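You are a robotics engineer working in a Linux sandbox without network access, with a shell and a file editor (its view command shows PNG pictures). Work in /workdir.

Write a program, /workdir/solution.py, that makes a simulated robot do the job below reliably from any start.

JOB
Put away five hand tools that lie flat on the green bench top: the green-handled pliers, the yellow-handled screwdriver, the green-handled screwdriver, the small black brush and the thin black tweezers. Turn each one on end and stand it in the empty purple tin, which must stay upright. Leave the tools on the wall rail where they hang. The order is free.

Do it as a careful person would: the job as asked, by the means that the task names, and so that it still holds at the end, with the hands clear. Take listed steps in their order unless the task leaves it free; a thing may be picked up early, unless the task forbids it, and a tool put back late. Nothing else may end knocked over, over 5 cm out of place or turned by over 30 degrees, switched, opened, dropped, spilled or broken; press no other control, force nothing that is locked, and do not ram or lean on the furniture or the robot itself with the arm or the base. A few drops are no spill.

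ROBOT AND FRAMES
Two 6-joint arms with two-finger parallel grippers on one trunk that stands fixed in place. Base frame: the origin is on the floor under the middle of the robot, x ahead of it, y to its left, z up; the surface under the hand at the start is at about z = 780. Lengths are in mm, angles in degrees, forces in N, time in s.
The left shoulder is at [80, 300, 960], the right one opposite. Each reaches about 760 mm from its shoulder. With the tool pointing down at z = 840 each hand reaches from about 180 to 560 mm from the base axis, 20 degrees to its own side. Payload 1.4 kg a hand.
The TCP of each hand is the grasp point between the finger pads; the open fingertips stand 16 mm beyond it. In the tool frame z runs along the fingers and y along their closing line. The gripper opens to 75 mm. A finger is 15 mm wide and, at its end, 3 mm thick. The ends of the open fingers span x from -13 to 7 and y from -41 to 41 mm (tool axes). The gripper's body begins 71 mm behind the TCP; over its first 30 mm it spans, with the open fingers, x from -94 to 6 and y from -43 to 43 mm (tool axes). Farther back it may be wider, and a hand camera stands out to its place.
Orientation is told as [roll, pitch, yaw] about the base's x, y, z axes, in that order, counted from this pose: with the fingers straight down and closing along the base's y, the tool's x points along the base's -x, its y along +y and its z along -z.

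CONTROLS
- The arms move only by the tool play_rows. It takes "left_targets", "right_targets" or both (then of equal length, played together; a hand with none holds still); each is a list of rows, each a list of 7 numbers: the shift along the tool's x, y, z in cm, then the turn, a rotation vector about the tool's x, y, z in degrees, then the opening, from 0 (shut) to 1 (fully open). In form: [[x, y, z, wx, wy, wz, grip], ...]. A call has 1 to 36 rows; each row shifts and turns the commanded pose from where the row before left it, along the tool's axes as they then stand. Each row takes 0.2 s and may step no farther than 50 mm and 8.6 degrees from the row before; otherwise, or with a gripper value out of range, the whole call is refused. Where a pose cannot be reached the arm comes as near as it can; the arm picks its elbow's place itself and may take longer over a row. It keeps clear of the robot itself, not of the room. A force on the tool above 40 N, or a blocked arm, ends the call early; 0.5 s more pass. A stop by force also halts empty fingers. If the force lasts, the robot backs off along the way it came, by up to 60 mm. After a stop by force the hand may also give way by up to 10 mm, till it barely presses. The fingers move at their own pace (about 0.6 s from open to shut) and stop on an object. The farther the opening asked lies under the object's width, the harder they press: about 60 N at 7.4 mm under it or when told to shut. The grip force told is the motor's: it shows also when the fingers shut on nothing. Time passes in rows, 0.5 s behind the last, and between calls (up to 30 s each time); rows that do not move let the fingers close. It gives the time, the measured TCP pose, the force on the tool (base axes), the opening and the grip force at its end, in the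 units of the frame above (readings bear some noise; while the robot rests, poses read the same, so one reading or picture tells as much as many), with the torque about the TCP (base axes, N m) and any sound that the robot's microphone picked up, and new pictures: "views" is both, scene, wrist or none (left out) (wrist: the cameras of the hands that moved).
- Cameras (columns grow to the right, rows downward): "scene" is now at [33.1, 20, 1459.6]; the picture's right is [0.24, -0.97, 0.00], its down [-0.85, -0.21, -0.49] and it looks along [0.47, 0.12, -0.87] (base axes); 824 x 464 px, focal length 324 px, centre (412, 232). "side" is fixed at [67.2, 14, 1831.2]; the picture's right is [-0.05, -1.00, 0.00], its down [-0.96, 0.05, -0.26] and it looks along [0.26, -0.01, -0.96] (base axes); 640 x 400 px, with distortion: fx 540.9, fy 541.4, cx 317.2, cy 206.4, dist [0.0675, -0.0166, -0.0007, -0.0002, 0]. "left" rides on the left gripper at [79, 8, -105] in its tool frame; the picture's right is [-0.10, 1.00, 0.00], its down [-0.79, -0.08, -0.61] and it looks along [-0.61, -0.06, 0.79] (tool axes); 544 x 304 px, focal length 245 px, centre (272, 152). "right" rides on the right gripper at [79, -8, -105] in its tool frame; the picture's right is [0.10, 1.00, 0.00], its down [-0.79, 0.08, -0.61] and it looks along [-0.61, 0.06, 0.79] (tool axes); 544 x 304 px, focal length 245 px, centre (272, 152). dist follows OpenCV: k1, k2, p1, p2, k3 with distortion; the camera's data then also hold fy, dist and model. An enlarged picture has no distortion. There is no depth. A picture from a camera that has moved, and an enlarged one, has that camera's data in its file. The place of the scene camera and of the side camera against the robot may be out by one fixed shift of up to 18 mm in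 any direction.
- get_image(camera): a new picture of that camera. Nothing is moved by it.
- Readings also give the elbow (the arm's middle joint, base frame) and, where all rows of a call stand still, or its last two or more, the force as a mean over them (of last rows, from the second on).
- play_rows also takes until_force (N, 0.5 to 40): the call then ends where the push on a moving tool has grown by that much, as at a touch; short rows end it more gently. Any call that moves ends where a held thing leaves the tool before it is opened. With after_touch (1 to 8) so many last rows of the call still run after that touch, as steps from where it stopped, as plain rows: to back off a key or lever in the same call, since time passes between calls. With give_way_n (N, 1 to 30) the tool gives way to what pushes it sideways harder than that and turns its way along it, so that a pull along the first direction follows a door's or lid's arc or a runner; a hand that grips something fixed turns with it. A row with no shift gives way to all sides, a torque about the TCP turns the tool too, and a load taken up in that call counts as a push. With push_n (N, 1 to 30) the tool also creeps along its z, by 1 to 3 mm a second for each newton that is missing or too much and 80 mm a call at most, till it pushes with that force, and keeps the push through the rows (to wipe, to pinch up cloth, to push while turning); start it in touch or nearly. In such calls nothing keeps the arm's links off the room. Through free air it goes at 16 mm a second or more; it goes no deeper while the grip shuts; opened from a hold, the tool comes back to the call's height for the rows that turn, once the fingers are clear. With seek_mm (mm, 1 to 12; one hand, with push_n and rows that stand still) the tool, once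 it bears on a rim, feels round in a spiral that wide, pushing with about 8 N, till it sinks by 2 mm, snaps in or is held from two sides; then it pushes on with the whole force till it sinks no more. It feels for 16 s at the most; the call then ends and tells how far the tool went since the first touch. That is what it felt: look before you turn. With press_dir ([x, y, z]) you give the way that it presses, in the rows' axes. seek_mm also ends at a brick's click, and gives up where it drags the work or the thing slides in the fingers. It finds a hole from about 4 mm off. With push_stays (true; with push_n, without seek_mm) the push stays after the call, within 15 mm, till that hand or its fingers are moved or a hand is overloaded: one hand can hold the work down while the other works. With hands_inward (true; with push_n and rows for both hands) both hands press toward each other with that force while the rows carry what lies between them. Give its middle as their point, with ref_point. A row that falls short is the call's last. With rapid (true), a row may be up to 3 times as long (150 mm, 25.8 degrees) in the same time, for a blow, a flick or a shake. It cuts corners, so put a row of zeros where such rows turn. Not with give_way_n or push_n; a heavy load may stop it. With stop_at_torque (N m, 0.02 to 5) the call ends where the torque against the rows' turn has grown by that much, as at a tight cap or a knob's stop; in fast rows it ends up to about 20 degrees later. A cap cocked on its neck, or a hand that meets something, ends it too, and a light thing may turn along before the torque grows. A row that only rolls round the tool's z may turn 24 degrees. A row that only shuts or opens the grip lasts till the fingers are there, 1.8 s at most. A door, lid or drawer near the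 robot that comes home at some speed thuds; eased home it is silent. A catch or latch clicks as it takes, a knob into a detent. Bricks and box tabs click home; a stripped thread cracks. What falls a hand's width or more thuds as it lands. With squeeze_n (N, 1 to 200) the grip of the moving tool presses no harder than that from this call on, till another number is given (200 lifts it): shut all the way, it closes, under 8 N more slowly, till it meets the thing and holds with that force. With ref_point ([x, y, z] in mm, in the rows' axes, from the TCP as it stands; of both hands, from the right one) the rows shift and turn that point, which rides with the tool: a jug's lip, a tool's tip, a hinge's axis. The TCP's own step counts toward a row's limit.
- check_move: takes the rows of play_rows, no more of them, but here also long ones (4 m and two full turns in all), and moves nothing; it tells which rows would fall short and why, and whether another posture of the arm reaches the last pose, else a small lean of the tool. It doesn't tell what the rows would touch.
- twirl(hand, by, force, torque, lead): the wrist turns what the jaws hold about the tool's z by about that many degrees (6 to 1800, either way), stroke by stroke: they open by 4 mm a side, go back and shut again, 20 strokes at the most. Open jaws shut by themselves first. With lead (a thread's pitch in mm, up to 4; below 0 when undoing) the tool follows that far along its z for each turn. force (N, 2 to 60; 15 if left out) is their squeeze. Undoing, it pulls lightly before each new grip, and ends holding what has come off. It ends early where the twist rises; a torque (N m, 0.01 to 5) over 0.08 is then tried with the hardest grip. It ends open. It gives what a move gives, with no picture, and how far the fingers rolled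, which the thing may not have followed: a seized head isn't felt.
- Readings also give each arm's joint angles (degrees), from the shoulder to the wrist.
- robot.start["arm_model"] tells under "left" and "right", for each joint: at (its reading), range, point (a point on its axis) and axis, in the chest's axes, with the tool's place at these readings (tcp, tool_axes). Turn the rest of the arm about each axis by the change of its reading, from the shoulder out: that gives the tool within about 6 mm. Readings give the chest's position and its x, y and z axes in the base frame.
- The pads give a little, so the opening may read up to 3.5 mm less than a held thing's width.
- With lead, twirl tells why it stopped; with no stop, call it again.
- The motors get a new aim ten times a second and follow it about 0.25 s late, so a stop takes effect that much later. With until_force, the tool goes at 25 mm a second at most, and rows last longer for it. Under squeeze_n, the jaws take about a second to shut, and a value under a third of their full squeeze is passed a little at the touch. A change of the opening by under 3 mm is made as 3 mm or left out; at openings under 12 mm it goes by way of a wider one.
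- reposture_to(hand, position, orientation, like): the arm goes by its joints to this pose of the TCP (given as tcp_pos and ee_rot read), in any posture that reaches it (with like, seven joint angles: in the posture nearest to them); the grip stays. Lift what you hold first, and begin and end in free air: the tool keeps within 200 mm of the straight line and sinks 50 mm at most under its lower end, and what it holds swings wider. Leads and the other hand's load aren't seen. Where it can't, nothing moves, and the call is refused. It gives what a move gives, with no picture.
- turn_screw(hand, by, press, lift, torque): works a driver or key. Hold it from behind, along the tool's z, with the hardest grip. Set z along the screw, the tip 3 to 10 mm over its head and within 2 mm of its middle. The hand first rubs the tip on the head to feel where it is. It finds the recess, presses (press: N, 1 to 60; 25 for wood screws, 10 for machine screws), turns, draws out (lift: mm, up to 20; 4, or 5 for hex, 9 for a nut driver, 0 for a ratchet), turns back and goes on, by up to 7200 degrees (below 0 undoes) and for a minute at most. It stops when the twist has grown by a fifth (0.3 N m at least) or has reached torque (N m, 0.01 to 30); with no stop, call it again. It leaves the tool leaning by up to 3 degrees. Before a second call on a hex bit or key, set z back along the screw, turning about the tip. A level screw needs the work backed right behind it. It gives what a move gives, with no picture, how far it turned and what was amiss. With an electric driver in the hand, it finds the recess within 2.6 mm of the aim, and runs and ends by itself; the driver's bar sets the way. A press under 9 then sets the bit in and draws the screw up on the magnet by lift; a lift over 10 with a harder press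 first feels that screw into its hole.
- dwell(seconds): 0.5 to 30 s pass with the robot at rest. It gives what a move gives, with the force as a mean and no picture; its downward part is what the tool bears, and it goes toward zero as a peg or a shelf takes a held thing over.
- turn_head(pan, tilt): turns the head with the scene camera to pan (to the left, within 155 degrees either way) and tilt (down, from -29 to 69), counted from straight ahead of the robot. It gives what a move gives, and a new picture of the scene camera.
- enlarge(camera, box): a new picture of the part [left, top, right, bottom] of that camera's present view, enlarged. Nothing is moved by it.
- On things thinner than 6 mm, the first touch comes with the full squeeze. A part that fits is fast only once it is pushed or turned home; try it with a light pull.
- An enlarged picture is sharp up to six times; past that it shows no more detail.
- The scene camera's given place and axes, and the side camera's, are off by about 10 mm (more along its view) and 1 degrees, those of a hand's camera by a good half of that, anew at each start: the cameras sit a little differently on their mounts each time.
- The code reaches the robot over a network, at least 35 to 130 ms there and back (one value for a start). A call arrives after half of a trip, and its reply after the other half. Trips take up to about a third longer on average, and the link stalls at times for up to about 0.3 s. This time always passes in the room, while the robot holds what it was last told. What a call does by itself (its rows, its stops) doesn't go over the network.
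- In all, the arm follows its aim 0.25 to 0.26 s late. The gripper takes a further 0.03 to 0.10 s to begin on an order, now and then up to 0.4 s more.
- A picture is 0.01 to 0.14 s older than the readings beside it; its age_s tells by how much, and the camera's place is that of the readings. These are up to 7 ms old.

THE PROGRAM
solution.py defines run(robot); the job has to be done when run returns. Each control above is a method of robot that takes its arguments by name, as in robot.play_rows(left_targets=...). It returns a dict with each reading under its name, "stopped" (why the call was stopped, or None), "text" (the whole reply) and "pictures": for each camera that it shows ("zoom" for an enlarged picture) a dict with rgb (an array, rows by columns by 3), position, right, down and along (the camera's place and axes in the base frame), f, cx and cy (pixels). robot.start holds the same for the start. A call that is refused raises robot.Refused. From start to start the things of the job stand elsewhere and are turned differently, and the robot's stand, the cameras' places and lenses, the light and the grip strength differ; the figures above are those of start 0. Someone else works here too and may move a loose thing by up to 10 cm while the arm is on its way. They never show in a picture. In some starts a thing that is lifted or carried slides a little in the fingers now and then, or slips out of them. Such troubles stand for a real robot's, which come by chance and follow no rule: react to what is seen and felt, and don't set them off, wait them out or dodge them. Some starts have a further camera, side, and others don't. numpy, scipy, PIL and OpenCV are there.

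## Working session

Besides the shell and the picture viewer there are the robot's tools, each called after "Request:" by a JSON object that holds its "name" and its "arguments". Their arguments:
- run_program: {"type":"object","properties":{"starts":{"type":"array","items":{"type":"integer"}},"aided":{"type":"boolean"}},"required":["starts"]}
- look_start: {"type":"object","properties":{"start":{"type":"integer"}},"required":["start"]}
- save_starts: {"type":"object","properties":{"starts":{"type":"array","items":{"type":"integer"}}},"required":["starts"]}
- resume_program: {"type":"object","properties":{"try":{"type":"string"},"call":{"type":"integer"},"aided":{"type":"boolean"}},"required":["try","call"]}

Start 0 reads:
time_s: 0.0
left_tcp_pos: [397.0, 297.4, 885.3]
left_ee_rot: [-0.4, 0.0, -0.6]
left_force: [-0.1, -0.3, 0.0]
left_moment: [-0.02, 0.0, -0.03]
left_grip_width: 75.0
left_grasp_force: 0.1
left_joint angles: [0.3, 26.8, 0.0, 93.1, 60.1, 89.6, -0.3]
left_elbow: [199.0, 299.0, 1195.9]
right_tcp_pos: [399.3, -300.8, 884.3]
right_ee_rot: [-0.4, -0.5, 0.4]
right_force: [-0.4, 0.1, 0.4]
right_moment: [-0.03, 0.02, -0.02]
right_grip_width: 75.0
right_grasp_force: 0.1
right_joint angles: [0.1, 26.8, 0.0, 93.2, 59.5, 90.4, -0.3]
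right_elbow: [199.1, -300.1, 1196.1]
chest position: [0.1, 0.1, 959.9]
chest axes: [[1.0, 0.0, 0.0], [0.0, 1.0, 0.0], [0.0, 0.0, 1.0]]
head pan, tilt: [14.2, 61.0]
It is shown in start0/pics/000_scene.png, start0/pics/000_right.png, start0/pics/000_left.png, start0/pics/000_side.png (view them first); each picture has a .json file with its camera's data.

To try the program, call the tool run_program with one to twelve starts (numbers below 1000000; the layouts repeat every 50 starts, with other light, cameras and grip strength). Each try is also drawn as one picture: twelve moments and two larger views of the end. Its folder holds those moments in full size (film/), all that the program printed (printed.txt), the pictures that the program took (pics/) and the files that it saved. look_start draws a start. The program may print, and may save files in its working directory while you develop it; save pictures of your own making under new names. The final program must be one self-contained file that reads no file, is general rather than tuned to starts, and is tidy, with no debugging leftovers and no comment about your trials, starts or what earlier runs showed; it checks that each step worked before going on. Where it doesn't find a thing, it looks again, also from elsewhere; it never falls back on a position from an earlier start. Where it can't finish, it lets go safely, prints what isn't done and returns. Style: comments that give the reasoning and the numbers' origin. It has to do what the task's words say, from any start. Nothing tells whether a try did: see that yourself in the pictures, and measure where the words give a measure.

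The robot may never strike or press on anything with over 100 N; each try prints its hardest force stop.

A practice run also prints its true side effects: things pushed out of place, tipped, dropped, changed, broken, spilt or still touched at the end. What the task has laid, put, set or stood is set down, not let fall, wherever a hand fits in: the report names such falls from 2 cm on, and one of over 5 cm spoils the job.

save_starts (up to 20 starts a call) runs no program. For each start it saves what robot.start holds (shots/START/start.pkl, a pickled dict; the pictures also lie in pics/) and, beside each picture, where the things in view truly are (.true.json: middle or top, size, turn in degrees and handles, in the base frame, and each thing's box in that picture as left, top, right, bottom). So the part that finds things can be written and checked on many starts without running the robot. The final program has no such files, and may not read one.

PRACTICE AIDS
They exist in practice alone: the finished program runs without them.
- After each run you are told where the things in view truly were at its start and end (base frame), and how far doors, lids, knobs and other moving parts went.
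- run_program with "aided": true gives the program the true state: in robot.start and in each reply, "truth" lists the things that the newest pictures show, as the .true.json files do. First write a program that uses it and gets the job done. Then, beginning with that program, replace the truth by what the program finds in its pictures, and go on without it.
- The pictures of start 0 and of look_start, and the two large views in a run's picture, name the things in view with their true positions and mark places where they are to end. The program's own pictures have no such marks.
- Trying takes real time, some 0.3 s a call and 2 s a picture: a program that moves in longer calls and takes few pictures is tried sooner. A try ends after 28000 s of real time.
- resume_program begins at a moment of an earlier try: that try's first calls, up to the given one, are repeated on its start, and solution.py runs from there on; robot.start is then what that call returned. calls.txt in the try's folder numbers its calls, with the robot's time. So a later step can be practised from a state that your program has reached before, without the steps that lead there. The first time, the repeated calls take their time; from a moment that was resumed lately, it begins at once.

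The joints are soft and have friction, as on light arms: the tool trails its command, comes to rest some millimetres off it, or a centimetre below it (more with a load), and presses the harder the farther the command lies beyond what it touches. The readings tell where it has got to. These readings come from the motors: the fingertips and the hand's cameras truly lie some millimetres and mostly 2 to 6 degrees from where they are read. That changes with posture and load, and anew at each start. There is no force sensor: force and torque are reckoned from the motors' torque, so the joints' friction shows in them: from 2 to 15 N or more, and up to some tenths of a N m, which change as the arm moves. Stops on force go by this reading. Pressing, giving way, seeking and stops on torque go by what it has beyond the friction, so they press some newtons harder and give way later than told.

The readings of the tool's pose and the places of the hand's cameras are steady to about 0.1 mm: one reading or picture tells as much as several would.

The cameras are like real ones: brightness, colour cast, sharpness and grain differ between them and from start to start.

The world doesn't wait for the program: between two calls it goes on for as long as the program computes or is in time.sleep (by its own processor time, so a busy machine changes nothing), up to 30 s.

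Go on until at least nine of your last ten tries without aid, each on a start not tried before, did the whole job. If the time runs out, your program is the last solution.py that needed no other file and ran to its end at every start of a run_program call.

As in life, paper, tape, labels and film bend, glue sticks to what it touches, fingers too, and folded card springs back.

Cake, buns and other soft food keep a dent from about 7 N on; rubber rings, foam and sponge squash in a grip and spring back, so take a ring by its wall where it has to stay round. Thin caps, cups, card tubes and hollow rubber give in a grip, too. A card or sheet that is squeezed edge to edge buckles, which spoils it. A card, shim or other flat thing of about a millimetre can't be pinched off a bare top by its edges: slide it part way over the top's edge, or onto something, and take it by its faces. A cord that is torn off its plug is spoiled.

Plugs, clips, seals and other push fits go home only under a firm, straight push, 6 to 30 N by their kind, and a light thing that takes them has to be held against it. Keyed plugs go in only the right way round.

```bash
cd /workdir; ls -laR . | head -50; cat start0/pics/*.json; nproc; free -g; python3 -c "import cv2, scipy, numpy; print(cv2.__version__, scipy.__version__, numpy.__version__)"; pip list 2>/dev/null | head -50
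```

```text
.:
total 16
drwxr-xr-x  4 agent agent 4096 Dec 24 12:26 .
drwxr-xr-x 22 root  root  4096 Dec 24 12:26 ..
drwxr-xr-x  2 agent agent 4096 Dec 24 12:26 pics
drwxr-xr-x  3 agent agent 4096 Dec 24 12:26 start0

./pics:
total 8
drwxr-xr-x 2 agent agent 4096 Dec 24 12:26 .
drwxr-xr-x 4 agent agent 4096 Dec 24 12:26 ..

./start0:
total 12
drwxr-xr-x 3 agent agent 4096 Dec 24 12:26 .
drwxr-xr-x 4 agent agent 4096 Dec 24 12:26 ..
drwxr-xr-x 2 agent agent 4096 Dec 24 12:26 pics

./start0/pics:
total 1372
drwxr-xr-x 2 agent agent   4096 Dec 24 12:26 .
drwxr-xr-x 3 agent agent   4096 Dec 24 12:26 ..
-rw-r--r-- 1 agent agent    196 Jan  1  1970 000_left.json
-rw-r--r-- 1 agent agent 217981 Jan  1  1970 000_left.png
-rw-r--r-- 1 agent agent    194 Jan  1  1970 000_right.json
-rw-r--r-- 1 agent agent 238736 Jan  1  1970 000_right.png
-rw-r--r-- 1 agent agent    193 Jan  1  1970 000_scene.json
-rw-r--r-- 1 agent agent 530217 Jan  1  1970 000_scene.png
-rw-r--r-- 1 agent agent    275 Jan  1  1970 000_side.json
-rw-r--r-- 1 agent agent 381713 Jan  1  1970 000_side.png
{"position": [319.0, 306.4, 990.5], "right": [0.1091, 0.994, -0.0074], "down": [0.7869, -0.0817, 0.6116], "along": [0.6074, -0.0726, -0.7911], "f": 245.0, "cx": 272.0, "cy": 152.0, "age_s": 0.029}{"position": [318.9, -308.3, 989.7], "right": [-0.104, 0.9945, -0.0085], "down": [0.7817, 0.087, 0.6175], "along": [0.615, 0.0576, -0.7865], "f": 245.0, "cx": 272.0, "cy": 152.0, "age_s": 0.032}{"position": [33.1, 20.0, 1459.6], "right": [0.2449, -0.9696, 0.0], "down": [-0.8477, -0.2141, -0.4854], "along": [0.4706, 0.1189, -0.8743], "f": 323.8, "cx": 412.0, "cy": 232.0, "age_s": 0.02}{"position": [67.2, 14.0, 1831.2], "right": [-0.0472, -0.9989, 0.0], "down": [-0.9637, 0.0455, -0.2632], "along": [0.2629, -0.0124, -0.9647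], "f": 540.9, "cx": 317.2, "cy": 206.4, "fy": 541.4, "dist": [0.0675, -0.0166, -0.0007, -0.0002, 0], "model": "radial", "age_s": 0.032}2
               total        used        free      shared  buff/cache   available
Mem:               3           0           3           0           0           3
Swap:              0           0           0
4.12.0 1.16.1 2.3.5
```

View /workdir/start0/pics/000_scene.png

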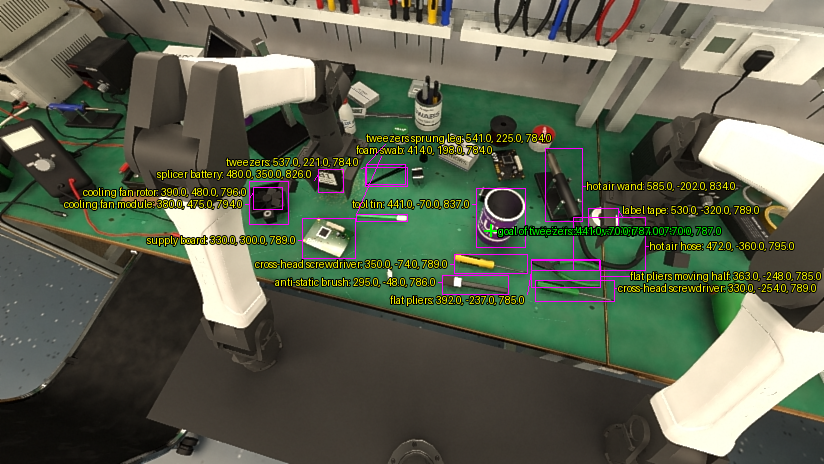

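View /workdir/start0/pics/000_right.png

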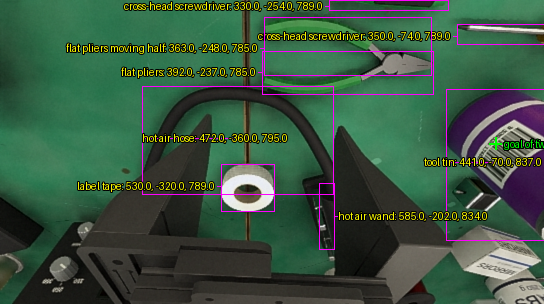

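View /workdir/start0/pics/000_left.png

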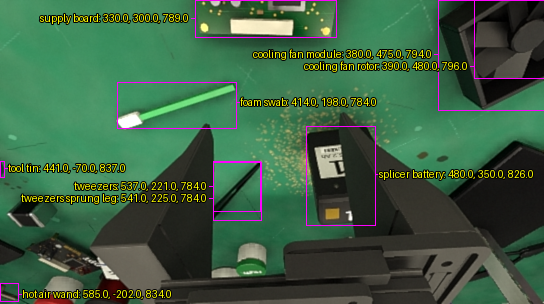

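View /workdir/start0/pics/000_side.png

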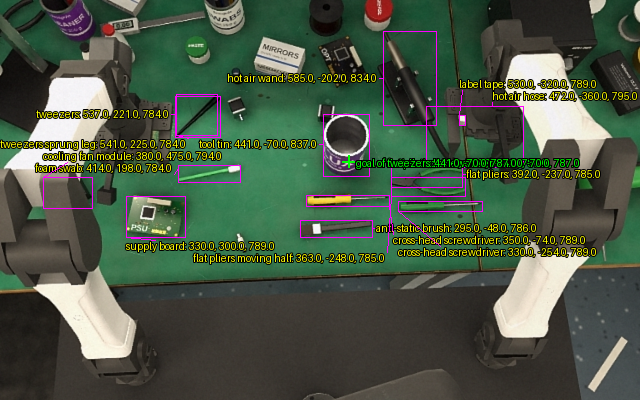

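Request:
{"name": "save_starts", "arguments": {"starts": [0,1,2,3,4,5,6,7,8,9,10,11,12,13,14,15,16,17,18,19]}}

```text
shots/0: start.pkl, pics/000_scene.true.json, pics/000_right.true.json, pics/000_left.true.json, pics/000_side.true.json
shots/1: start.pkl, pics/000_scene.true.json, pics/000_right.true.json, pics/000_left.true.json, pics/000_side.true.json
shots/2: start.pkl, pics/000_scene.true.json, pics/000_right.true.json, pics/000_left.true.json, pics/000_side.true.json
shots/3: start.pkl, pics/000_scene.true.json, pics/000_right.true.json, pics/000_left.true.json, pics/000_side.true.json
shots/4: start.pkl, pics/000_scene.true.json, pics/000_right.true.json, pics/000_left.true.json, pics/000_side.true.json
shots/5: start.pkl, pics/000_scene.true.json, pics/000_right.true.json, pics/000_left.true.json, pics/000_side.true.json
shots/6: start.pkl, pics/000_scene.true.json, pics/000_right.true.json, pics/000_left.true.json, pics/000_side.true.json
shots/7: start.pkl, pics/000_scene.true.json, pics/000_right.true.json, pics/000_left.true.json, pics/000_side.true.json
shots/8: start.pkl, pics/000_scene.true.json, pics/000_right.true.json, pics/000_left.true.json, pics/000_side.true.json
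shots/9: start.pkl, pics/000_scene.true.json, pics/000_right.true.json, pics/000_left.true.json, pics/000_side.true.json
shots/10: start.pkl, pics/000_scene.true.json, pics/000_right.true.json, pics/000_left.true.json, pics/000_side.true.json
shots/11: start.pkl, pics/000_scene.true.json, pics/000_right.true.json, pics/000_left.true.json, pics/000_side.true.json
shots/12: start.pkl, pics/000_scene.true.json, pics/000_right.true.json, pics/000_left.true.json, pics/000_side.true.json
shots/13: start.pkl, pics/000_scene.true.json, pics/000_right.true.json, pics/000_left.true.json, pics/000_side.true.json
shots/14: start.pkl, pics/000_scene.true.json, pics/000_right.true.json, pics/000_left.true.json, pics/000_side.true.json
shots/15: start.pkl, pics/000_scene.true.json, pics/000_right.true.json, pics/000_left.true.json, pics/000_side.true.json
shots/16: start.pkl, pics/000_scene.true.json, pics/000_right.true.json, pics/000_left.true.json, pics/000_side.true.json
shots/17: start.pkl, pics/000_scene.true.json, pics/000_right.true.json, pics/000_left.true.json, pics/000_side.true.json
shots/18: start.pkl, pics/000_scene.true.json, pics/000_right.true.json, pics/000_left.true.json, pics/000_side.true.json
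shots/19: start.pkl, pics/000_scene.true.json, pics/000_right.true.json, pics/000_left.true.json, pics/000_side.true.json
```

```bash
cd /workdir; ls -la shots/0 shots/0/pics; cat shots/0/pics/000_scene.true.json; echo; python3 -c "
import pickle
d=pickle.load(open('shots/0/start.pkl','rb'))
for k,v in d.items():
    if k=='pictures':
        for c,p in v.items(): print(c,{a:(b.shape if hasattr(b,'shape') and a=='rgb' else b) for a,b in p.items()})
    else: print(k,repr(v))
"
```

```text
shots/0:
total 2860
drwxr-xr-x  3 agent agent    4096 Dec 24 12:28 .
drwxr-xr-x 22 agent agent    4096 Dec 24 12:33 ..
drwxr-xr-x  2 agent agent    4096 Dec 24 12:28 pics
-rw-r--r--  1 agent agent 2912404 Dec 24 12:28 start.pkl

shots/0/pics:
total 1372
drwxr-xr-x 2 agent agent   4096 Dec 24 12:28 .
drwxr-xr-x 3 agent agent   4096 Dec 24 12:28 ..
-rw-r--r-- 1 agent agent    196 Jan  1  1970 000_left.json
-rw-r--r-- 1 agent agent 213808 Jan  1  1970 000_left.png
-rw-r--r-- 1 agent agent   2744 Jan  1  1970 000_left.true.json
-rw-r--r-- 1 agent agent    194 Jan  1  1970 000_right.json
-rw-r--r-- 1 agent agent 237001 Jan  1  1970 000_right.png
-rw-r--r-- 1 agent agent   2720 Jan  1  1970 000_right.true.json
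-rw-r--r-- 1 agent agent    193 Jan  1  1970 000_scene.json
-rw-r--r-- 1 agent agent 528635 Jan  1  1970 000_scene.png
-rw-r--r-- 1 agent agent   2963 Jan  1  1970 000_scene.true.json
-rw-r--r-- 1 agent agent    275 Jan  1  1970 000_side.json
-rw-r--r-- 1 agent agent 376750 Jan  1  1970 000_side.png
-rw-r--r-- 1 agent agent   2900 Jan  1  1970 000_side.true.json
{"time_s": 0.0, "things": [{"name": "flat pliers", "centre": [392.0, -237.0, 785.0], "size": [41.0, 11.0, 150.0], "yaw": -180.0, "tilt": 90, "foot_top_z": [780.0, 791.0], "box": [531, 259, 599, 270]}, {"name": "tool tin", "centre": [441.0, -70.0, 837.0], "size": [80.0, 80.0, 115.0], "yaw": -137.0, "tilt": 0, "foot_top_z": [780.0, 895.0], "box": [476, 188, 525, 247]}, {"name": "anti-static brush", "centre": [295.0, -48.0, 786.0], "size": [140.0, 22.0, 12.0], "yaw": 94.0, "tilt": 0, "foot_top_z": [779.0, 792.0], "box": [442, 275, 508, 294]}, {"name": "cross-head screwdriver", "centre": [350.0, -74.0, 789.0], "size": [18.0, 18.0, 161.0], "yaw": -180.0, "tilt": 90, "foot_top_z": [780.0, 798.0], "box": [454, 254, 527, 273]}, {"name": "cross-head screwdriver", "centre": [330.0, -254.0, 789.0], "size": [18.0, 18.0, 161.0], "yaw": -180.0, "tilt": 90, "foot_top_z": [780.0, 798.0], "box": [535, 280, 614, 301]}, {"name": "tweezers", "centre": [537.0, 221.0, 784.0], "size": [120.0, 6.0, 8.0], "yaw": -45.0, "tilt": 0, "foot_top_z": [780.0, 788.0], "box": [365, 167, 407, 186]}, {"name": "supply board", "centre": [330.0, 300.0, 789.0], "size": [100.0, 70.0, 19.0], "yaw": -100.0, "tilt": 0, "foot_top_z": [780.0, 799.0], "box": [302, 218, 355, 258]}, {"name": "splicer battery", "centre": [480.0, 350.0, 826.0], "size": [62.0, 34.0, 92.0], "yaw": -90.0, "tilt": 0, "foot_top_z": [780.0, 872.0], "box": [318, 169, 343, 192]}, {"name":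 "flat pliers moving half", "centre": [363.0, -248.0, 785.0], "moves": "turns", "axis": [0.0, 0.0, -1.0], "pivot": [380.0, -197.0, 785.0], "now": 0.0, "shut_open": [0.0, 25.0], "box": [531, 260, 600, 287]}, {"name": "hot air hose", "centre": [472.0, -360.0, 795.0], "corners": [[568.0, -453.0, 789.0], [593.0, -460.0, 800.0], [486.0, -238.0, 834.0], [420.0, -289.0, 790.0]], "top_z": 834.0, "box": [573, 217, 645, 270]}, {"name": "foam swab", "centre": [414.0, 198.0, 784.0], "size": [124.0, 12.0, 8.0], "yaw": -80.0, "tilt": 1, "foot_top_z": [779.0, 788.0], "box": [356, 214, 407, 221]}, {"name": "label tape", "centre": [530.0, -320.0, 789.0], "size": [60.0, 60.0, 18.0], "yaw": 180.0, "tilt": 0, "foot_top_z": [780.0, 798.0], "box": [588, 208, 618, 231]}, {"name": "tweezers sprung leg", "centre": [541.0, 225.0, 784.0], "moves": "turns", "axis": [0.0, 0.0, -1.0], "pivot": [497.0, 266.0, 784.0], "now": -0.0, "shut_open": [0.0, 4.0], "box": [366, 164, 405, 184]}, {"name": "hot air wand", "centre": [585.0, -202.0, 834.0], "size": [210.0, 28.0, 27.0], "yaw": 20.0, "tilt": 0, "foot_top_z": [820.0, 847.0], "box": [545, 148, 582, 221]}, {"name": "cooling fan module", "centre": [380.0, 475.0, 794.0], "size": [102.0, 80.0, 28.0], "yaw": -150.0, "tilt": 0, "foot_top_z": [780.0, 808.0], "box": [249, 181, 288, 224]}, {"name": "cooling fan rotor", "centre": [390.0, 480.0, 796.0], "moves": "turns", "axis": [0.0, 0.0, 1.0], "pivot": [390.0, 480.0, 796.0], "now": -0.0, "shut_open": [0.0, 360.0], "box": [253, 187, 282, 209]}]}
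stopped None
text 'time_s: 0.0\nleft_tcp_pos: [397.0, 297.4, 885.3]\nleft_ee_rot: [-0.4, 0.0, -0.6]\nleft_force: [-0.1, -0.3, 0.0]\nleft_moment: [-0.02, 0.0, -0.03]\nleft_grip_width: 75.0\nleft_grasp_force: 0.1\nleft_joint angles: [0.3, 26.8, 0.0, 93.1, 60.1, 89.6, -0.3]\nleft_elbow: [199.0, 299.0, 1195.9]\nright_tcp_pos: [399.3, -300.8, 884.3]\nright_ee_rot: [-0.4, -0.5, 0.4]\nright_force: [-0.4, 0.1, 0.4]\nright_moment: [-0.03, 0.02, -0.02]\nright_grip_width: 75.0\nright_grasp_force: 0.1\nright_joint angles: [0.1, 26.8, 0.0, 93.2, 59.5, 90.4, -0.3]\nright_elbow: [199.1, -300.1, 1196.1]\nchest position: [0.1, 0.1, 959.9]\nchest axes: [[1.0, 0.0, 0.0], [0.0, 1.0, 0.0], [0.0, 0.0, 1.0]]\nhead pan, tilt: [14.2, 61.0]'
time_s 0.0
left_tcp_pos [397.0, 297.4, 885.3]
left_ee_rot [-0.4, 0.0, -0.6]
left_force [-0.1, -0.3, 0.0]
left_moment [-0.02, 0.0, -0.03]
left_grip_width 75.0
left_grasp_force 0.1
left_joint angles [0.3, 26.8, 0.0, 93.1, 60.1, 89.6, -0.3]
left_elbow [199.0, 299.0, 1195.9]
right_tcp_pos [399.3, -300.8, 884.3]
right_ee_rot [-0.4, -0.5, 0.4]
right_force [-0.4, 0.1, 0.4]
right_moment [-0.03, 0.02, -0.02]
right_grip_width 75.0
right_grasp_force 0.1
right_joint angles [0.1, 26.8, 0.0, 93.2, 59.5, 90.4, -0.3]
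right_elbow [199.1, -300.1, 1196.1]
chest position [0.1, 0.1, 959.9]
chest axes [[1.0, 0.0, 0.0], [0.0, 1.0, 0.0], [0.0, 0.0, 1.0]]
head pan, tilt [14.2, 61.0]
scene {'position': array([  33.1,   20. , 1459.6]), 'right': array([ 0.2449, -0.9696,  0.    ]), 'down': array([-0.8477, -0.2141, -0.4854]), 'along': array([ 0.4706,  0.1189, -0.8743]), 'f': 323.8, 'cx': 412.0, 'cy': 232.0, 'age_s': 0.02, 'rgb': (464, 824, 3)}
right {'position': array([ 318.9, -308.3,  989.7]), 'right': array([-0.104 ,  0.9945, -0.0085]), 'down': array([0.7817, 0.087 , 0.6175]), 'along': array([ 0.615 ,  0.0576, -0.7865]), 'f': 245.0, 'cx': 272.0, 'cy': 152.0, 'age_s': 0.032, 'rgb': (304, 544, 3)}
left {'position': array([319. , 306.4, 990.5]), 'right': array([ 0.1091,  0.994 , -0.0074]), 'down': array([ 0.7869, -0.0817,  0.6116]), 'along': array([ 0.6074, -0.0726, -0.7911]), 'f': 245.0, 'cx': 272.0, 'cy': 152.0, 'age_s': 0.029, 'rgb': (304, 544, 3)}
side {'position': array([  67.2,   14. , 1831.2]), 'right': array([-0.0472, -0.9989,  0.    ]), 'down': array([-0.9637,  0.0455, -0.2632]), 'along': array([ 0.2629, -0.0124, -0.9647]), 'f': 540.9, 'cx': 317.2, 'cy': 206.4, 'fy': 541.4, 'dist': array([ 0.0675, -0.0166, -0.0007, -0.0002,  0.    ]), 'model': 'radial', 'age_s': 0.032, 'rgb': (400, 640, 3)}
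arm_model {'left': {'at': [0.31, 26.76, 0.0, 93.14, 60.12, 89.65, -0.31], 'range': [[-148.0, 173.0], [-88.0, 118.0], [0.0, 0.0], [2.0, 175.0], [-88.0, 88.0], [2.0, 178.0], [-118.0, 118.0]], 'point': [[60.0, 300.0, -40.9], [80.0, 299.9, 0.0], [80.0, 299.9, 0.0], [198.9, 299.2, 235.7], [441.2, 297.9, 165.6], [480.6, 297.7, 91.6], [441.1, 297.7, 56.3]], 'axis': [[0.0, 0.0, -1.0], [0.0055, 1.0, 0.0], [0.0, 0.0, 0.0], [0.0055, 1.0, 0.0], [0.0055, 1.0, 0.0], [1.0, -0.0055, -0.0004], [0.0004, 0.0061, 1.0]], 'slides': [False, False, False, False, False, False, False], 'tcp': [397.1, 297.4, -74.7], 'tool_axes': [[-0.9999, 0.0109, 0.0003], [0.0109, 0.9999, -0.0061], [-0.0004, -0.0061, -1.0]]}, 'right': {'at': [0.08, 26.78, 0.0, 93.21, 59.51, 90.38, -0.32], 'range': [[-148.0, 173.0], [-88.0, 118.0], [0.0, 0.0], [2.0, 175.0], [-88.0, 88.0], [2.0, 178.0], [-118.0, 118.0]], 'point': [[60.0, -300.0, -40.9], [80.0, -299.9, 0.0], [80.0, -299.9, 0.0], [198.9, -299.8, 235.7], [441.1, -299.4, 165.2], [481.3, -299.4, 91.6], [442.1, -299.7, 55.9]], 'axis': [[0.0, 0.0, 1.0], [-0.0014, 1.0, 0.0], [0.0, 0.0, 0.0], [-0.0014, 1.0, 0.0], [-0.0014, 1.0, 0.0], [-1.0, -0.0014, -0.0088], [0.0088, -0.0067, -0.9999]], 'slides': [False, False, False, False, False, False, False], 'tcp': [399.2, -300.9, -75.5], 'tool_axes': [[-0.9999, -0.007, -0.0087], [-0.0069, 1.0, -0.0067], [0.0088, -0.0067, -0.9999]]}}
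```

```bash
cd /workdir; cat > /tmp/lay.py <<'E'
import json,glob,pickle,sys
for s in range(20):
    things={}
    for f in glob.glob(f'shots/{s}/pics/*.true.json'):
        for t in json.load(open(f))['things']:
            things[(t['name'],tuple(t['centre']))]=t
    d=pickle.load(open(f'shots/{s}/start.pkl','rb'))
    print('==',s,list(d['pictures']),d['head pan, tilt'],d['left_tcp_pos'],d['right_tcp_pos'],d['chest position'], d['pictures']['scene']['f'])
    for k,t in sorted(things.items()):
        if 'size' in t: print('   ',t['name'],t['centre'],t['size'],t['yaw'],t['tilt'],t['foot_top_z'])
        else: print('   ',t['name'],t['centre'],t.get('pivot'),t.get('now'))
E
python3 /tmp/lay.py | head -150
```

```text
== 0 ['scene', 'right', 'left', 'side'] [14.2, 61.0] [397.0, 297.4, 885.3] [399.3, -300.8, 884.3] [0.1, 0.1, 959.9] 323.8
    anti-static brush [295.0, -48.0, 786.0] [140.0, 22.0, 12.0] 94.0 0 [779.0, 792.0]
    cooling fan module [380.0, 475.0, 794.0] [102.0, 80.0, 28.0] -150.0 0 [780.0, 808.0]
    cooling fan rotor [390.0, 480.0, 796.0] [390.0, 480.0, 796.0] -0.0
    cross-head screwdriver [330.0, -254.0, 789.0] [18.0, 18.0, 161.0] -180.0 90 [780.0, 798.0]
    cross-head screwdriver [350.0, -74.0, 789.0] [18.0, 18.0, 161.0] -180.0 90 [780.0, 798.0]
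    flat pliers [392.0, -237.0, 785.0] [41.0, 11.0, 150.0] -180.0 90 [780.0, 791.0]
    flat pliers moving half [363.0, -248.0, 785.0] [380.0, -197.0, 785.0] 0.0
    foam swab [414.0, 198.0, 784.0] [124.0, 12.0, 8.0] -80.0 1 [779.0, 788.0]
    hot air hose [472.0, -360.0, 795.0] None None
    hot air wand [585.0, -202.0, 834.0] [210.0, 28.0, 27.0] 20.0 0 [820.0, 847.0]
    label tape [530.0, -320.0, 789.0] [60.0, 60.0, 18.0] 180.0 0 [780.0, 798.0]
    splicer battery [480.0, 350.0, 826.0] [62.0, 34.0, 92.0] -90.0 0 [780.0, 872.0]
    supply board [330.0, 300.0, 789.0] [100.0, 70.0, 19.0] -100.0 0 [780.0, 799.0]
    tool tin [441.0, -70.0, 837.0] [80.0, 80.0, 115.0] -137.0 0 [780.0, 895.0]
    tweezers [537.0, 221.0, 784.0] [120.0, 6.0, 8.0] -45.0 0 [780.0, 788.0]
    tweezers sprung leg [541.0, 225.0, 784.0] [497.0, 266.0, 784.0] -0.0
== 1 ['scene', 'right', 'left', 'side'] [1.3, 64.7] [397.3, 300.2, 885.5] [398.1, -302.9, 884.4] [0.0, 0.0, 959.9] 318.6
    anti-static brush [305.0, 60.0, 786.0] [140.0, 22.0, 12.0] 29.0 1 [779.0, 792.0]
    cross-head screwdriver [380.0, -204.0, 789.0] [18.0, 18.0, 161.0] -180.0 90 [780.0, 798.0]
    cross-head screwdriver [400.0, -24.0, 789.0] [18.0, 18.0, 161.0] -180.0 90 [780.0, 798.0]
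    flat pliers [442.0, -187.0, 785.0] [41.0, 11.0, 150.0] -180.0 90 [780.0, 791.0]
    flat pliers moving half [413.0, -198.0, 785.0] [430.0, -147.0, 785.0] 0.0
    foam swab [464.0, 248.0, 784.0] [124.0, 12.0, 8.0] -80.0 1 [779.0, 788.0]
    hot air hose [522.0, -310.0, 795.0] None None
    label tape [580.0, -270.0, 789.0] [60.0, 60.0, 18.0] 180.0 0 [780.0, 798.0]
    spare driver chuck [311.0, -495.0, 808.0] [320.0, -495.0, 808.0] -0.0
    spare driver direction slider [445.0, -471.0, 808.0] None 0.0
    splicer battery [530.0, 400.0, 826.0] [62.0, 34.0, 92.0] -90.0 0 [780.0, 872.0]
    supply board [380.0, 350.0, 789.0] [100.0, 70.0, 19.0] -100.0 0 [780.0, 799.0]
    suspect fuse [321.0, 185.0, 785.0] [10.0, 10.0, 38.0] -70.0 90 [778.0, 792.0]
    tool tin [531.0, 97.0, 837.0] [80.0, 80.0, 115.0] 165.0 0 [780.0, 895.0]
    tweezers [587.0, 277.0, 784.0] [120.0, 6.0, 8.0] -117.0 0 [780.0, 788.0]
    tweezers sprung leg [591.0, 275.0, 784.0] [616.0, 330.0, 784.0] -0.0
== 2 ['scene', 'right', 'left', 'side'] [-17.5, 60.8] [399.7, 303.1, 885.3] [398.1, -301.9, 884.3] [0.1, -0.2, 959.9] 343.7
    anti-static brush [347.0, -82.0, 786.0] [140.0, 22.0, 12.0] -90.0 0 [779.0, 792.0]
    cooling fan module [430.0, 475.0, 794.0] [102.0, 80.0, 28.0] -150.0 0 [780.0, 808.0]
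    cooling fan rotor [440.0, 480.0, 796.0] [440.0, 480.0, 796.0] -0.0
    cross-head screwdriver [380.0, -254.0, 789.0] [18.0, 18.0, 161.0] -180.0 90 [780.0, 798.0]
    cross-head screwdriver [400.0, -74.0, 789.0] [18.0, 18.0, 161.0] -180.0 90 [780.0, 798.0]
    flat pliers [442.0, -237.0, 785.0] [41.0, 11.0, 150.0] -180.0 90 [780.0, 791.0]
    flat pliers moving half [413.0, -248.0, 785.0] [430.0, -197.0, 785.0] 0.0
    foam swab [464.0, 198.0, 784.0] [124.0, 12.0, 8.0] -80.0 1 [779.0, 788.0]
    hot air hose [522.0, -360.0, 795.0] None None
    label tape [580.0, -320.0, 789.0] [60.0, 60.0, 18.0] 180.0 0 [780.0, 798.0]
    spare driver direction slider [445.0, -521.0, 808.0] None 0.0
    splicer battery [530.0, 350.0, 826.0] [62.0, 34.0, 92.0] -90.0 0 [780.0, 872.0]
    supply board [380.0, 300.0, 789.0] [100.0, 70.0, 19.0] -100.0 0 [780.0, 799.0]
    suspect fuse [321.0, 135.0, 785.0] [10.0, 10.0, 38.0] -70.0 90 [778.0, 792.0]
    tool tin [474.0, 51.0, 837.0] [80.0, 80.0, 115.0] 7.0 0 [780.0, 895.0]
    tweezers [653.0, 278.0, 784.0] [120.0, 6.0, 8.0] 164.0 0 [780.0, 788.0]
== 3 ['scene', 'right', 'left', 'side'] [-20.8, 66.5] [399.7, 301.5, 885.7] [394.0, -300.8, 884.3] [-0.1, 0.0, 959.8] 281.4
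    anti-static brush [357.0, 1.0, 786.0] [140.0, 22.0, 12.0] -112.0 0 [779.0, 792.0]
    cooling fan module [480.0, 525.0, 794.0] [102.0, 80.0, 28.0] -150.0 0 [780.0, 808.0]
    cross-head screwdriver [430.0, -204.0, 789.0] [18.0, 18.0, 161.0] -180.0 90 [780.0, 798.0]
    cross-head screwdriver [450.0, -24.0, 789.0] [18.0, 18.0, 161.0] -180.0 90 [780.0, 798.0]
    flat pliers [492.0, -187.0, 785.0] [41.0, 11.0, 150.0] -180.0 90 [780.0, 791.0]
    flat pliers moving half [463.0, -198.0, 785.0] [480.0, -147.0, 785.0] 0.0
    foam swab [514.0, 248.0, 784.0] [124.0, 12.0, 8.0] -80.0 1 [779.0, 788.0]
    hot air hose [572.0, -310.0, 795.0] None None
    label tape [630.0, -270.0, 789.0] [60.0, 60.0, 18.0] 180.0 0 [780.0, 798.0]
    spare driver chuck [361.0, -495.0, 808.0] [370.0, -495.0, 808.0] -0.0
    spare driver direction slider [495.0, -471.0, 808.0] None 0.0
    splicer battery [580.0, 400.0, 826.0] [62.0, 34.0, 92.0] -90.0 0 [780.0, 872.0]
    supply board [430.0, 350.0, 789.0] [100.0, 70.0, 19.0] -100.0 0 [780.0, 799.0]
    suspect fuse [371.0, 185.0, 785.0] [10.0, 10.0, 38.0] -70.0 90 [778.0, 792.0]
    tool tin [501.0, 123.0, 837.0] [80.0, 80.0, 115.0] -7.0 0 [780.0, 895.0]
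    tweezers [659.0, 268.0, 784.0] [120.0, 6.0, 8.0] -39.0 0 [780.0, 788.0]
== 4 ['scene', 'right', 'left', 'side'] [8.1, 61.5] [399.3, 300.5, 885.2] [398.6, -300.9, 884.6] [-0.1, -0.1, 960.1] 286.2
    anti-static brush [251.0, -27.0, 786.0] [140.0, 22.0, 12.0] 116.0 0 [779.0, 792.0]
    cooling fan module [380.0, 425.0, 794.0] [102.0, 80.0, 28.0] -150.0 0 [780.0, 808.0]
    cooling fan rotor [390.0, 430.0, 796.0] [390.0, 430.0, 796.0] -0.0
    cross-head screwdriver [330.0, -304.0, 789.0] [18.0, 18.0, 161.0] -180.0 90 [780.0, 798.0]
    cross-head screwdriver [350.0, -124.0, 789.0] [18.0, 18.0, 161.0] -180.0 90 [780.0, 798.0]
    flat pliers [392.0, -287.0, 785.0] [41.0, 11.0, 150.0] -180.0 90 [780.0, 791.0]
    flat pliers moving half [363.0, -298.0, 785.0] [380.0, -247.0, 785.0] 0.0
    foam swab [414.0, 148.0, 784.0] [124.0, 12.0, 8.0] -80.0 1 [779.0, 788.0]
    hot air hose [472.0, -410.0, 795.0] None None
    hot air wand [585.0, -252.0, 834.0] [210.0, 28.0, 27.0] 20.0 0 [820.0, 847.0]
    label tape [530.0, -370.0, 789.0] [60.0, 60.0, 18.0] 180.0 0 [780.0, 798.0]
    splicer battery [480.0, 300.0, 826.0] [62.0, 34.0, 92.0] -90.0 0 [780.0, 872.0]
    supply board [330.0, 250.0, 789.0] [100.0, 70.0, 19.0] -100.0 0 [780.0, 799.0]
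    tool tin [433.0, -118.0, 837.0] [80.0, 80.0, 115.0] -48.0 0 [780.0, 895.0]
    tweezers [573.0, 222.0, 784.0] [120.0, 6.0, 8.0] -18.0 0 [780.0, 788.0]
    wand stand [578.0, -254.0, 812.0] [145.0, 60.0, 64.0] 20.0 0 [780.0, 844.0]
== 5 ['scene', 'right', 'left', 'side'] [9.5, 65.1] [396.8, 298.8, 885.0] [394.3, -299.9, 884.3] [0.0, 0.1, 960.0] 347.3
    anti-static brush [262.0, 12.0, 786.0] [140.0, 22.0, 12.0] -47.0 0 [779.0, 792.0]
    cross-head screwdriver [330.0, -204.0, 789.0] [18.0, 18.0, 161.0] -180.0 90 [780.0, 798.0]
    cross-head screwdriver [350.0, -24.0, 789.0] [18.0, 18.0, 161.0] -180.0 90 [780.0, 798.0]
    flat pliers [392.0, -187.0, 785.0] [41.0, 11.0, 150.0] -180.0 90 [780.0, 791.0]
    flat pliers moving half [363.0, -198.0, 785.0] [380.0, -147.0, 785.0] 0.0
    foam swab [414.0, 248.0, 784.0] [124.0, 12.0, 8.0] -80.0 1 [779.0, 788.0]
    hot air hose [472.0, -310.0, 795.0] None None
    label tape [530.0, -270.0, 789.0] [60.0, 60.0, 18.0] 180.0 0 [780.0, 798.0]
    spare driver direction slider [395.0, -471.0, 808.0] None 0.0
    splicer battery [480.0, 400.0, 826.0] [62.0, 34.0, 92.0] -90.0 0 [780.0, 872.0]
    stepper motor [543.0, 188.0, 794.0] [46.0, 28.0, 28.0] -160.0 0 [780.0, 808.0]
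    supply board [330.0, 350.0, 789.0] [100.0, 70.0, 19.0] -100.0 0 [780.0, 799.0]
    suspect fuse [271.0, 185.0, 785.0] [10.0, 10.0, 38.0] -70.0 90 [778.0, 792.0]
    tool tin [425.0, -24.0, 837.0] [80.0, 80.0, 115.0] -10.0 0 [780.0, 895.0]
    tweezers [548.0, 326.0, 784.0] [120.0, 6.0, 8.0] -72.0 0 [780.0, 788.0]
    tweezers sprung leg [554.0, 328.0, 784.0] [532.0, 384.0, 784.0] -0.0
== 6 ['scene', 'right', 'left', 'side'] [-2.3, 59.7] [397.2, 299.7, 885.5] [398.1, -303.2, 884.6] [0.0, 0.1, 960.1] 287.9
    anti-static brush [260.0, 35.0, 786.0] [140.0, 22.0, 12.0] -7.0 1 [779.0, 792.0]
    cooling fan module [380.0, 425.0, 794.0] [102.0, 80.0, 28.0] -150.0 0 [780.0, 808.0]
    cooling fan rotor [390.0, 430.0, 796.0] [390.0, 430.0, 796.0] -0.0
    cross-head screwdriver [330.0, -304.0, 789.0] [18.0, 18.0, 161.0] -180.0 90 [780.0, 798.0]
    cross-head screwdriver [350.0, -124.0, 789.0] [18.0, 18.0, 161.0] -180.0 90 [780.0, 798.0]
    flat pliers [392.0, -287.0, 785.0] [41.0, 11.0, 150.0] -180.0 90 [780.0, 791.0]
    flat pliers moving half [363.0, -298.0, 785.0] [380.0, -247.0, 785.0] 0.0
    foam swab [414.0, 148.0, 784.0] [124.0, 12.0, 8.0] -80.0 1 [779.0, 788.0]
    hot air hose [472.0, -410.0, 795.0] None None
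    hot air wand [585.0, -252.0, 834.0] [210.0, 28.0, 27.0] 20.0 0 [820.0, 847.0]
    label tape [530.0, -370.0, 789.0] [60.0, 60.0, 18.0] 180.0 0 [780.0, 798.0]
    splicer battery [480.0, 300.0, 826.0] [62.0, 34.0, 92.0] -90.0 0 [780.0, 872.0]
    supply board [330.0, 250.0, 789.0] [100.0, 70.0, 19.0] -100.0 0 [780.0, 799.0]
    tool tin [458.0, -32.0, 837.0] [80.0, 80.0, 115.0] 89.0 0 [780.0, 895.0]
    tweezers [412.0, 58.0, 784.0] [120.0, 6.0, 8.0] 2.0 0 [780.0, 788.0]
    wand stand [578.0, -254.0, 812.0] [145.0, 60.0, 64.0] 20.0 0 [780.0, 844.0]
== 7 ['scene', 'right', 'left', 'side'] [6.2, 51.9] [398.6, 301.0, 885.1] [397.8, -300.8, 884.4] [0.1, 0.1, 960.1] 371.3
    anti-static brush [354.0, -58.0, 786.0] [140.0, 22.0, 12.0] 41.0 0 [779.0, 792.0]
    cooling fan module [480.0, 475.0, 794.0] [102.0, 80.0, 28.0] -150.0 0 [780.0, 808.0]
    cooling fan rotor [490.0, 480.0, 796.0] [490.0, 480.0, 796.0] -0.0
    cross-head screwdriver [430.0, -254.0, 789.0] [18.0, 18.0, 161.0] -180.0 90 [780.0, 798.0]
    cross-head screwdriver [450.0, -74.0, 789.0] [18.0, 18.0, 161.0] -180.0 90 [780.0, 798.0]
    flat pliers [492.0, -237.0, 785.0] [41.0, 11.0, 150.0] -180.0 90 [780.0, 791.0]
    flat pliers moving half [463.0, -248.0, 785.0] [480.0, -197.0, 785.0] 0.0
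    foam swab [514.0, 198.0, 784.0] [124.0, 12.0, 8.0] -80.0 1 [779.0, 788.0]
    hot air hose [572.0, -360.0, 795.0] None None
    label tape [630.0, -320.0, 789.0] [60.0, 60.0, 18.0] 180.0 0 [780.0, 798.0]
    spare driver direction slider [495.0, -521.0, 808.0] None 0.0
    splicer battery [580.0, 350.0, 826.0] [62.0, 34.0, 92.0] -90.0 0 [780.0, 872.0]
    supply board [430.0, 300.0, 789.0] [100.0, 70.0, 19.0] -100.0 0 [780.0, 799.0]
    suspect fuse [371.0, 135.0, 785.0] [10.0, 10.0, 38.0] -70.0 90 [778.0, 792.0]
    tool tin [573.0, 39.0, 837.0] [80.0, 80.0, 115.0] -171.0 0 [780.0, 895.0]
    tweezers [669.0, 266.0, 784.0] [120.0, 6.0, 8.0] 107.0 0 [780.0, 788.0]
== 8 ['scene', 'right', 'left', 'side'] [-1.4, 61.5] [398.0, 300.0, 885.4] [396.5, -299.5, 884.6] [0.0, 0.1, 960.0] 366.0
    anti-static brush [465.0, -57.0, 786.0] [140.0, 22.0, 12.0] 91.0 0 [779.0, 792.0]
    cooling fan module [430.0, 475.0, 794.0] [102.0, 80.0, 28.0] -150.0 0 [780.0, 808.0]
    cooling fan rotor [440.0, 480.0, 796.0] [440.0, 480.0, 796.0] -0.0
    cross-head screwdriver [380.0, -254.0, 789.0] [18.0, 18.0, 161.0] -180.0 90 [780.0, 798.0]
    cross-head screwdriver [400.0, -74.0, 789.0] [18.0, 18.0, 161.0] -180.0 90 [780.0, 798.0]
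    flat pliers [442.0, -237.0, 785.0] [41.0, 11.0, 150.0] -180.0 90 [780.0, 791.0]
    flat pliers moving half [413.0, -248.0, 785.0] [430.0, -197.0, 785.0] 0.0
    foam swab [464.0, 198.0, 784.0] [124.0, 12.0, 8.0] -80.0 1 [779.0, 788.0]
    hot air hose [522.0, -360.0, 795.0] None None
    label tape [580.0, -320.0, 789.0] [60.0, 60.0, 18.0] 180.0 0 [780.0, 798.0]
    splicer battery [530.0, 350.0, 826.0] [62.0, 34.0, 92.0] -90.0 0 [780.0, 872.0]
    supply board [380.0, 300.0, 789.0] [100.0, 70.0, 19.0] -100.0 0 [780.0, 799.0]
    suspect fuse [321.0, 135.0, 785.0] [10.0, 10.0, 38.0] -70.0 90 [778.0, 792.0]Traceback (most recent call last):
  File "/tmp/lay.py", line 11, in <module>
    else: print('   ',t['name'],t['centre'],t.get('pivot'),t.get('now'))
          ~~~~~^^^^^^^^^^^^^^^^^^^^^^^^^^^^^^^^^^^^^^^^^^^^^^^^^^^^^^^^^
BrokenPipeError: [Errno 32] Broken pipe
```

```bash
cd /workdir; mkdir -p v; python3 -c "
import cv2,numpy as np
for k in range(0,20,6):
    ims=[cv2.imread(f'shots/{s}/pics/000_scene.png') for s in range(k,min(k+6,20))]
    while len(ims)<6: ims.append(ims[0]*0)
    cv2.imwrite(f'v/m{k}.png',np.vstack([np.hstack(ims[i:i+2]) for i in (0,2,4)]))
"
```

```text
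(no output)
```

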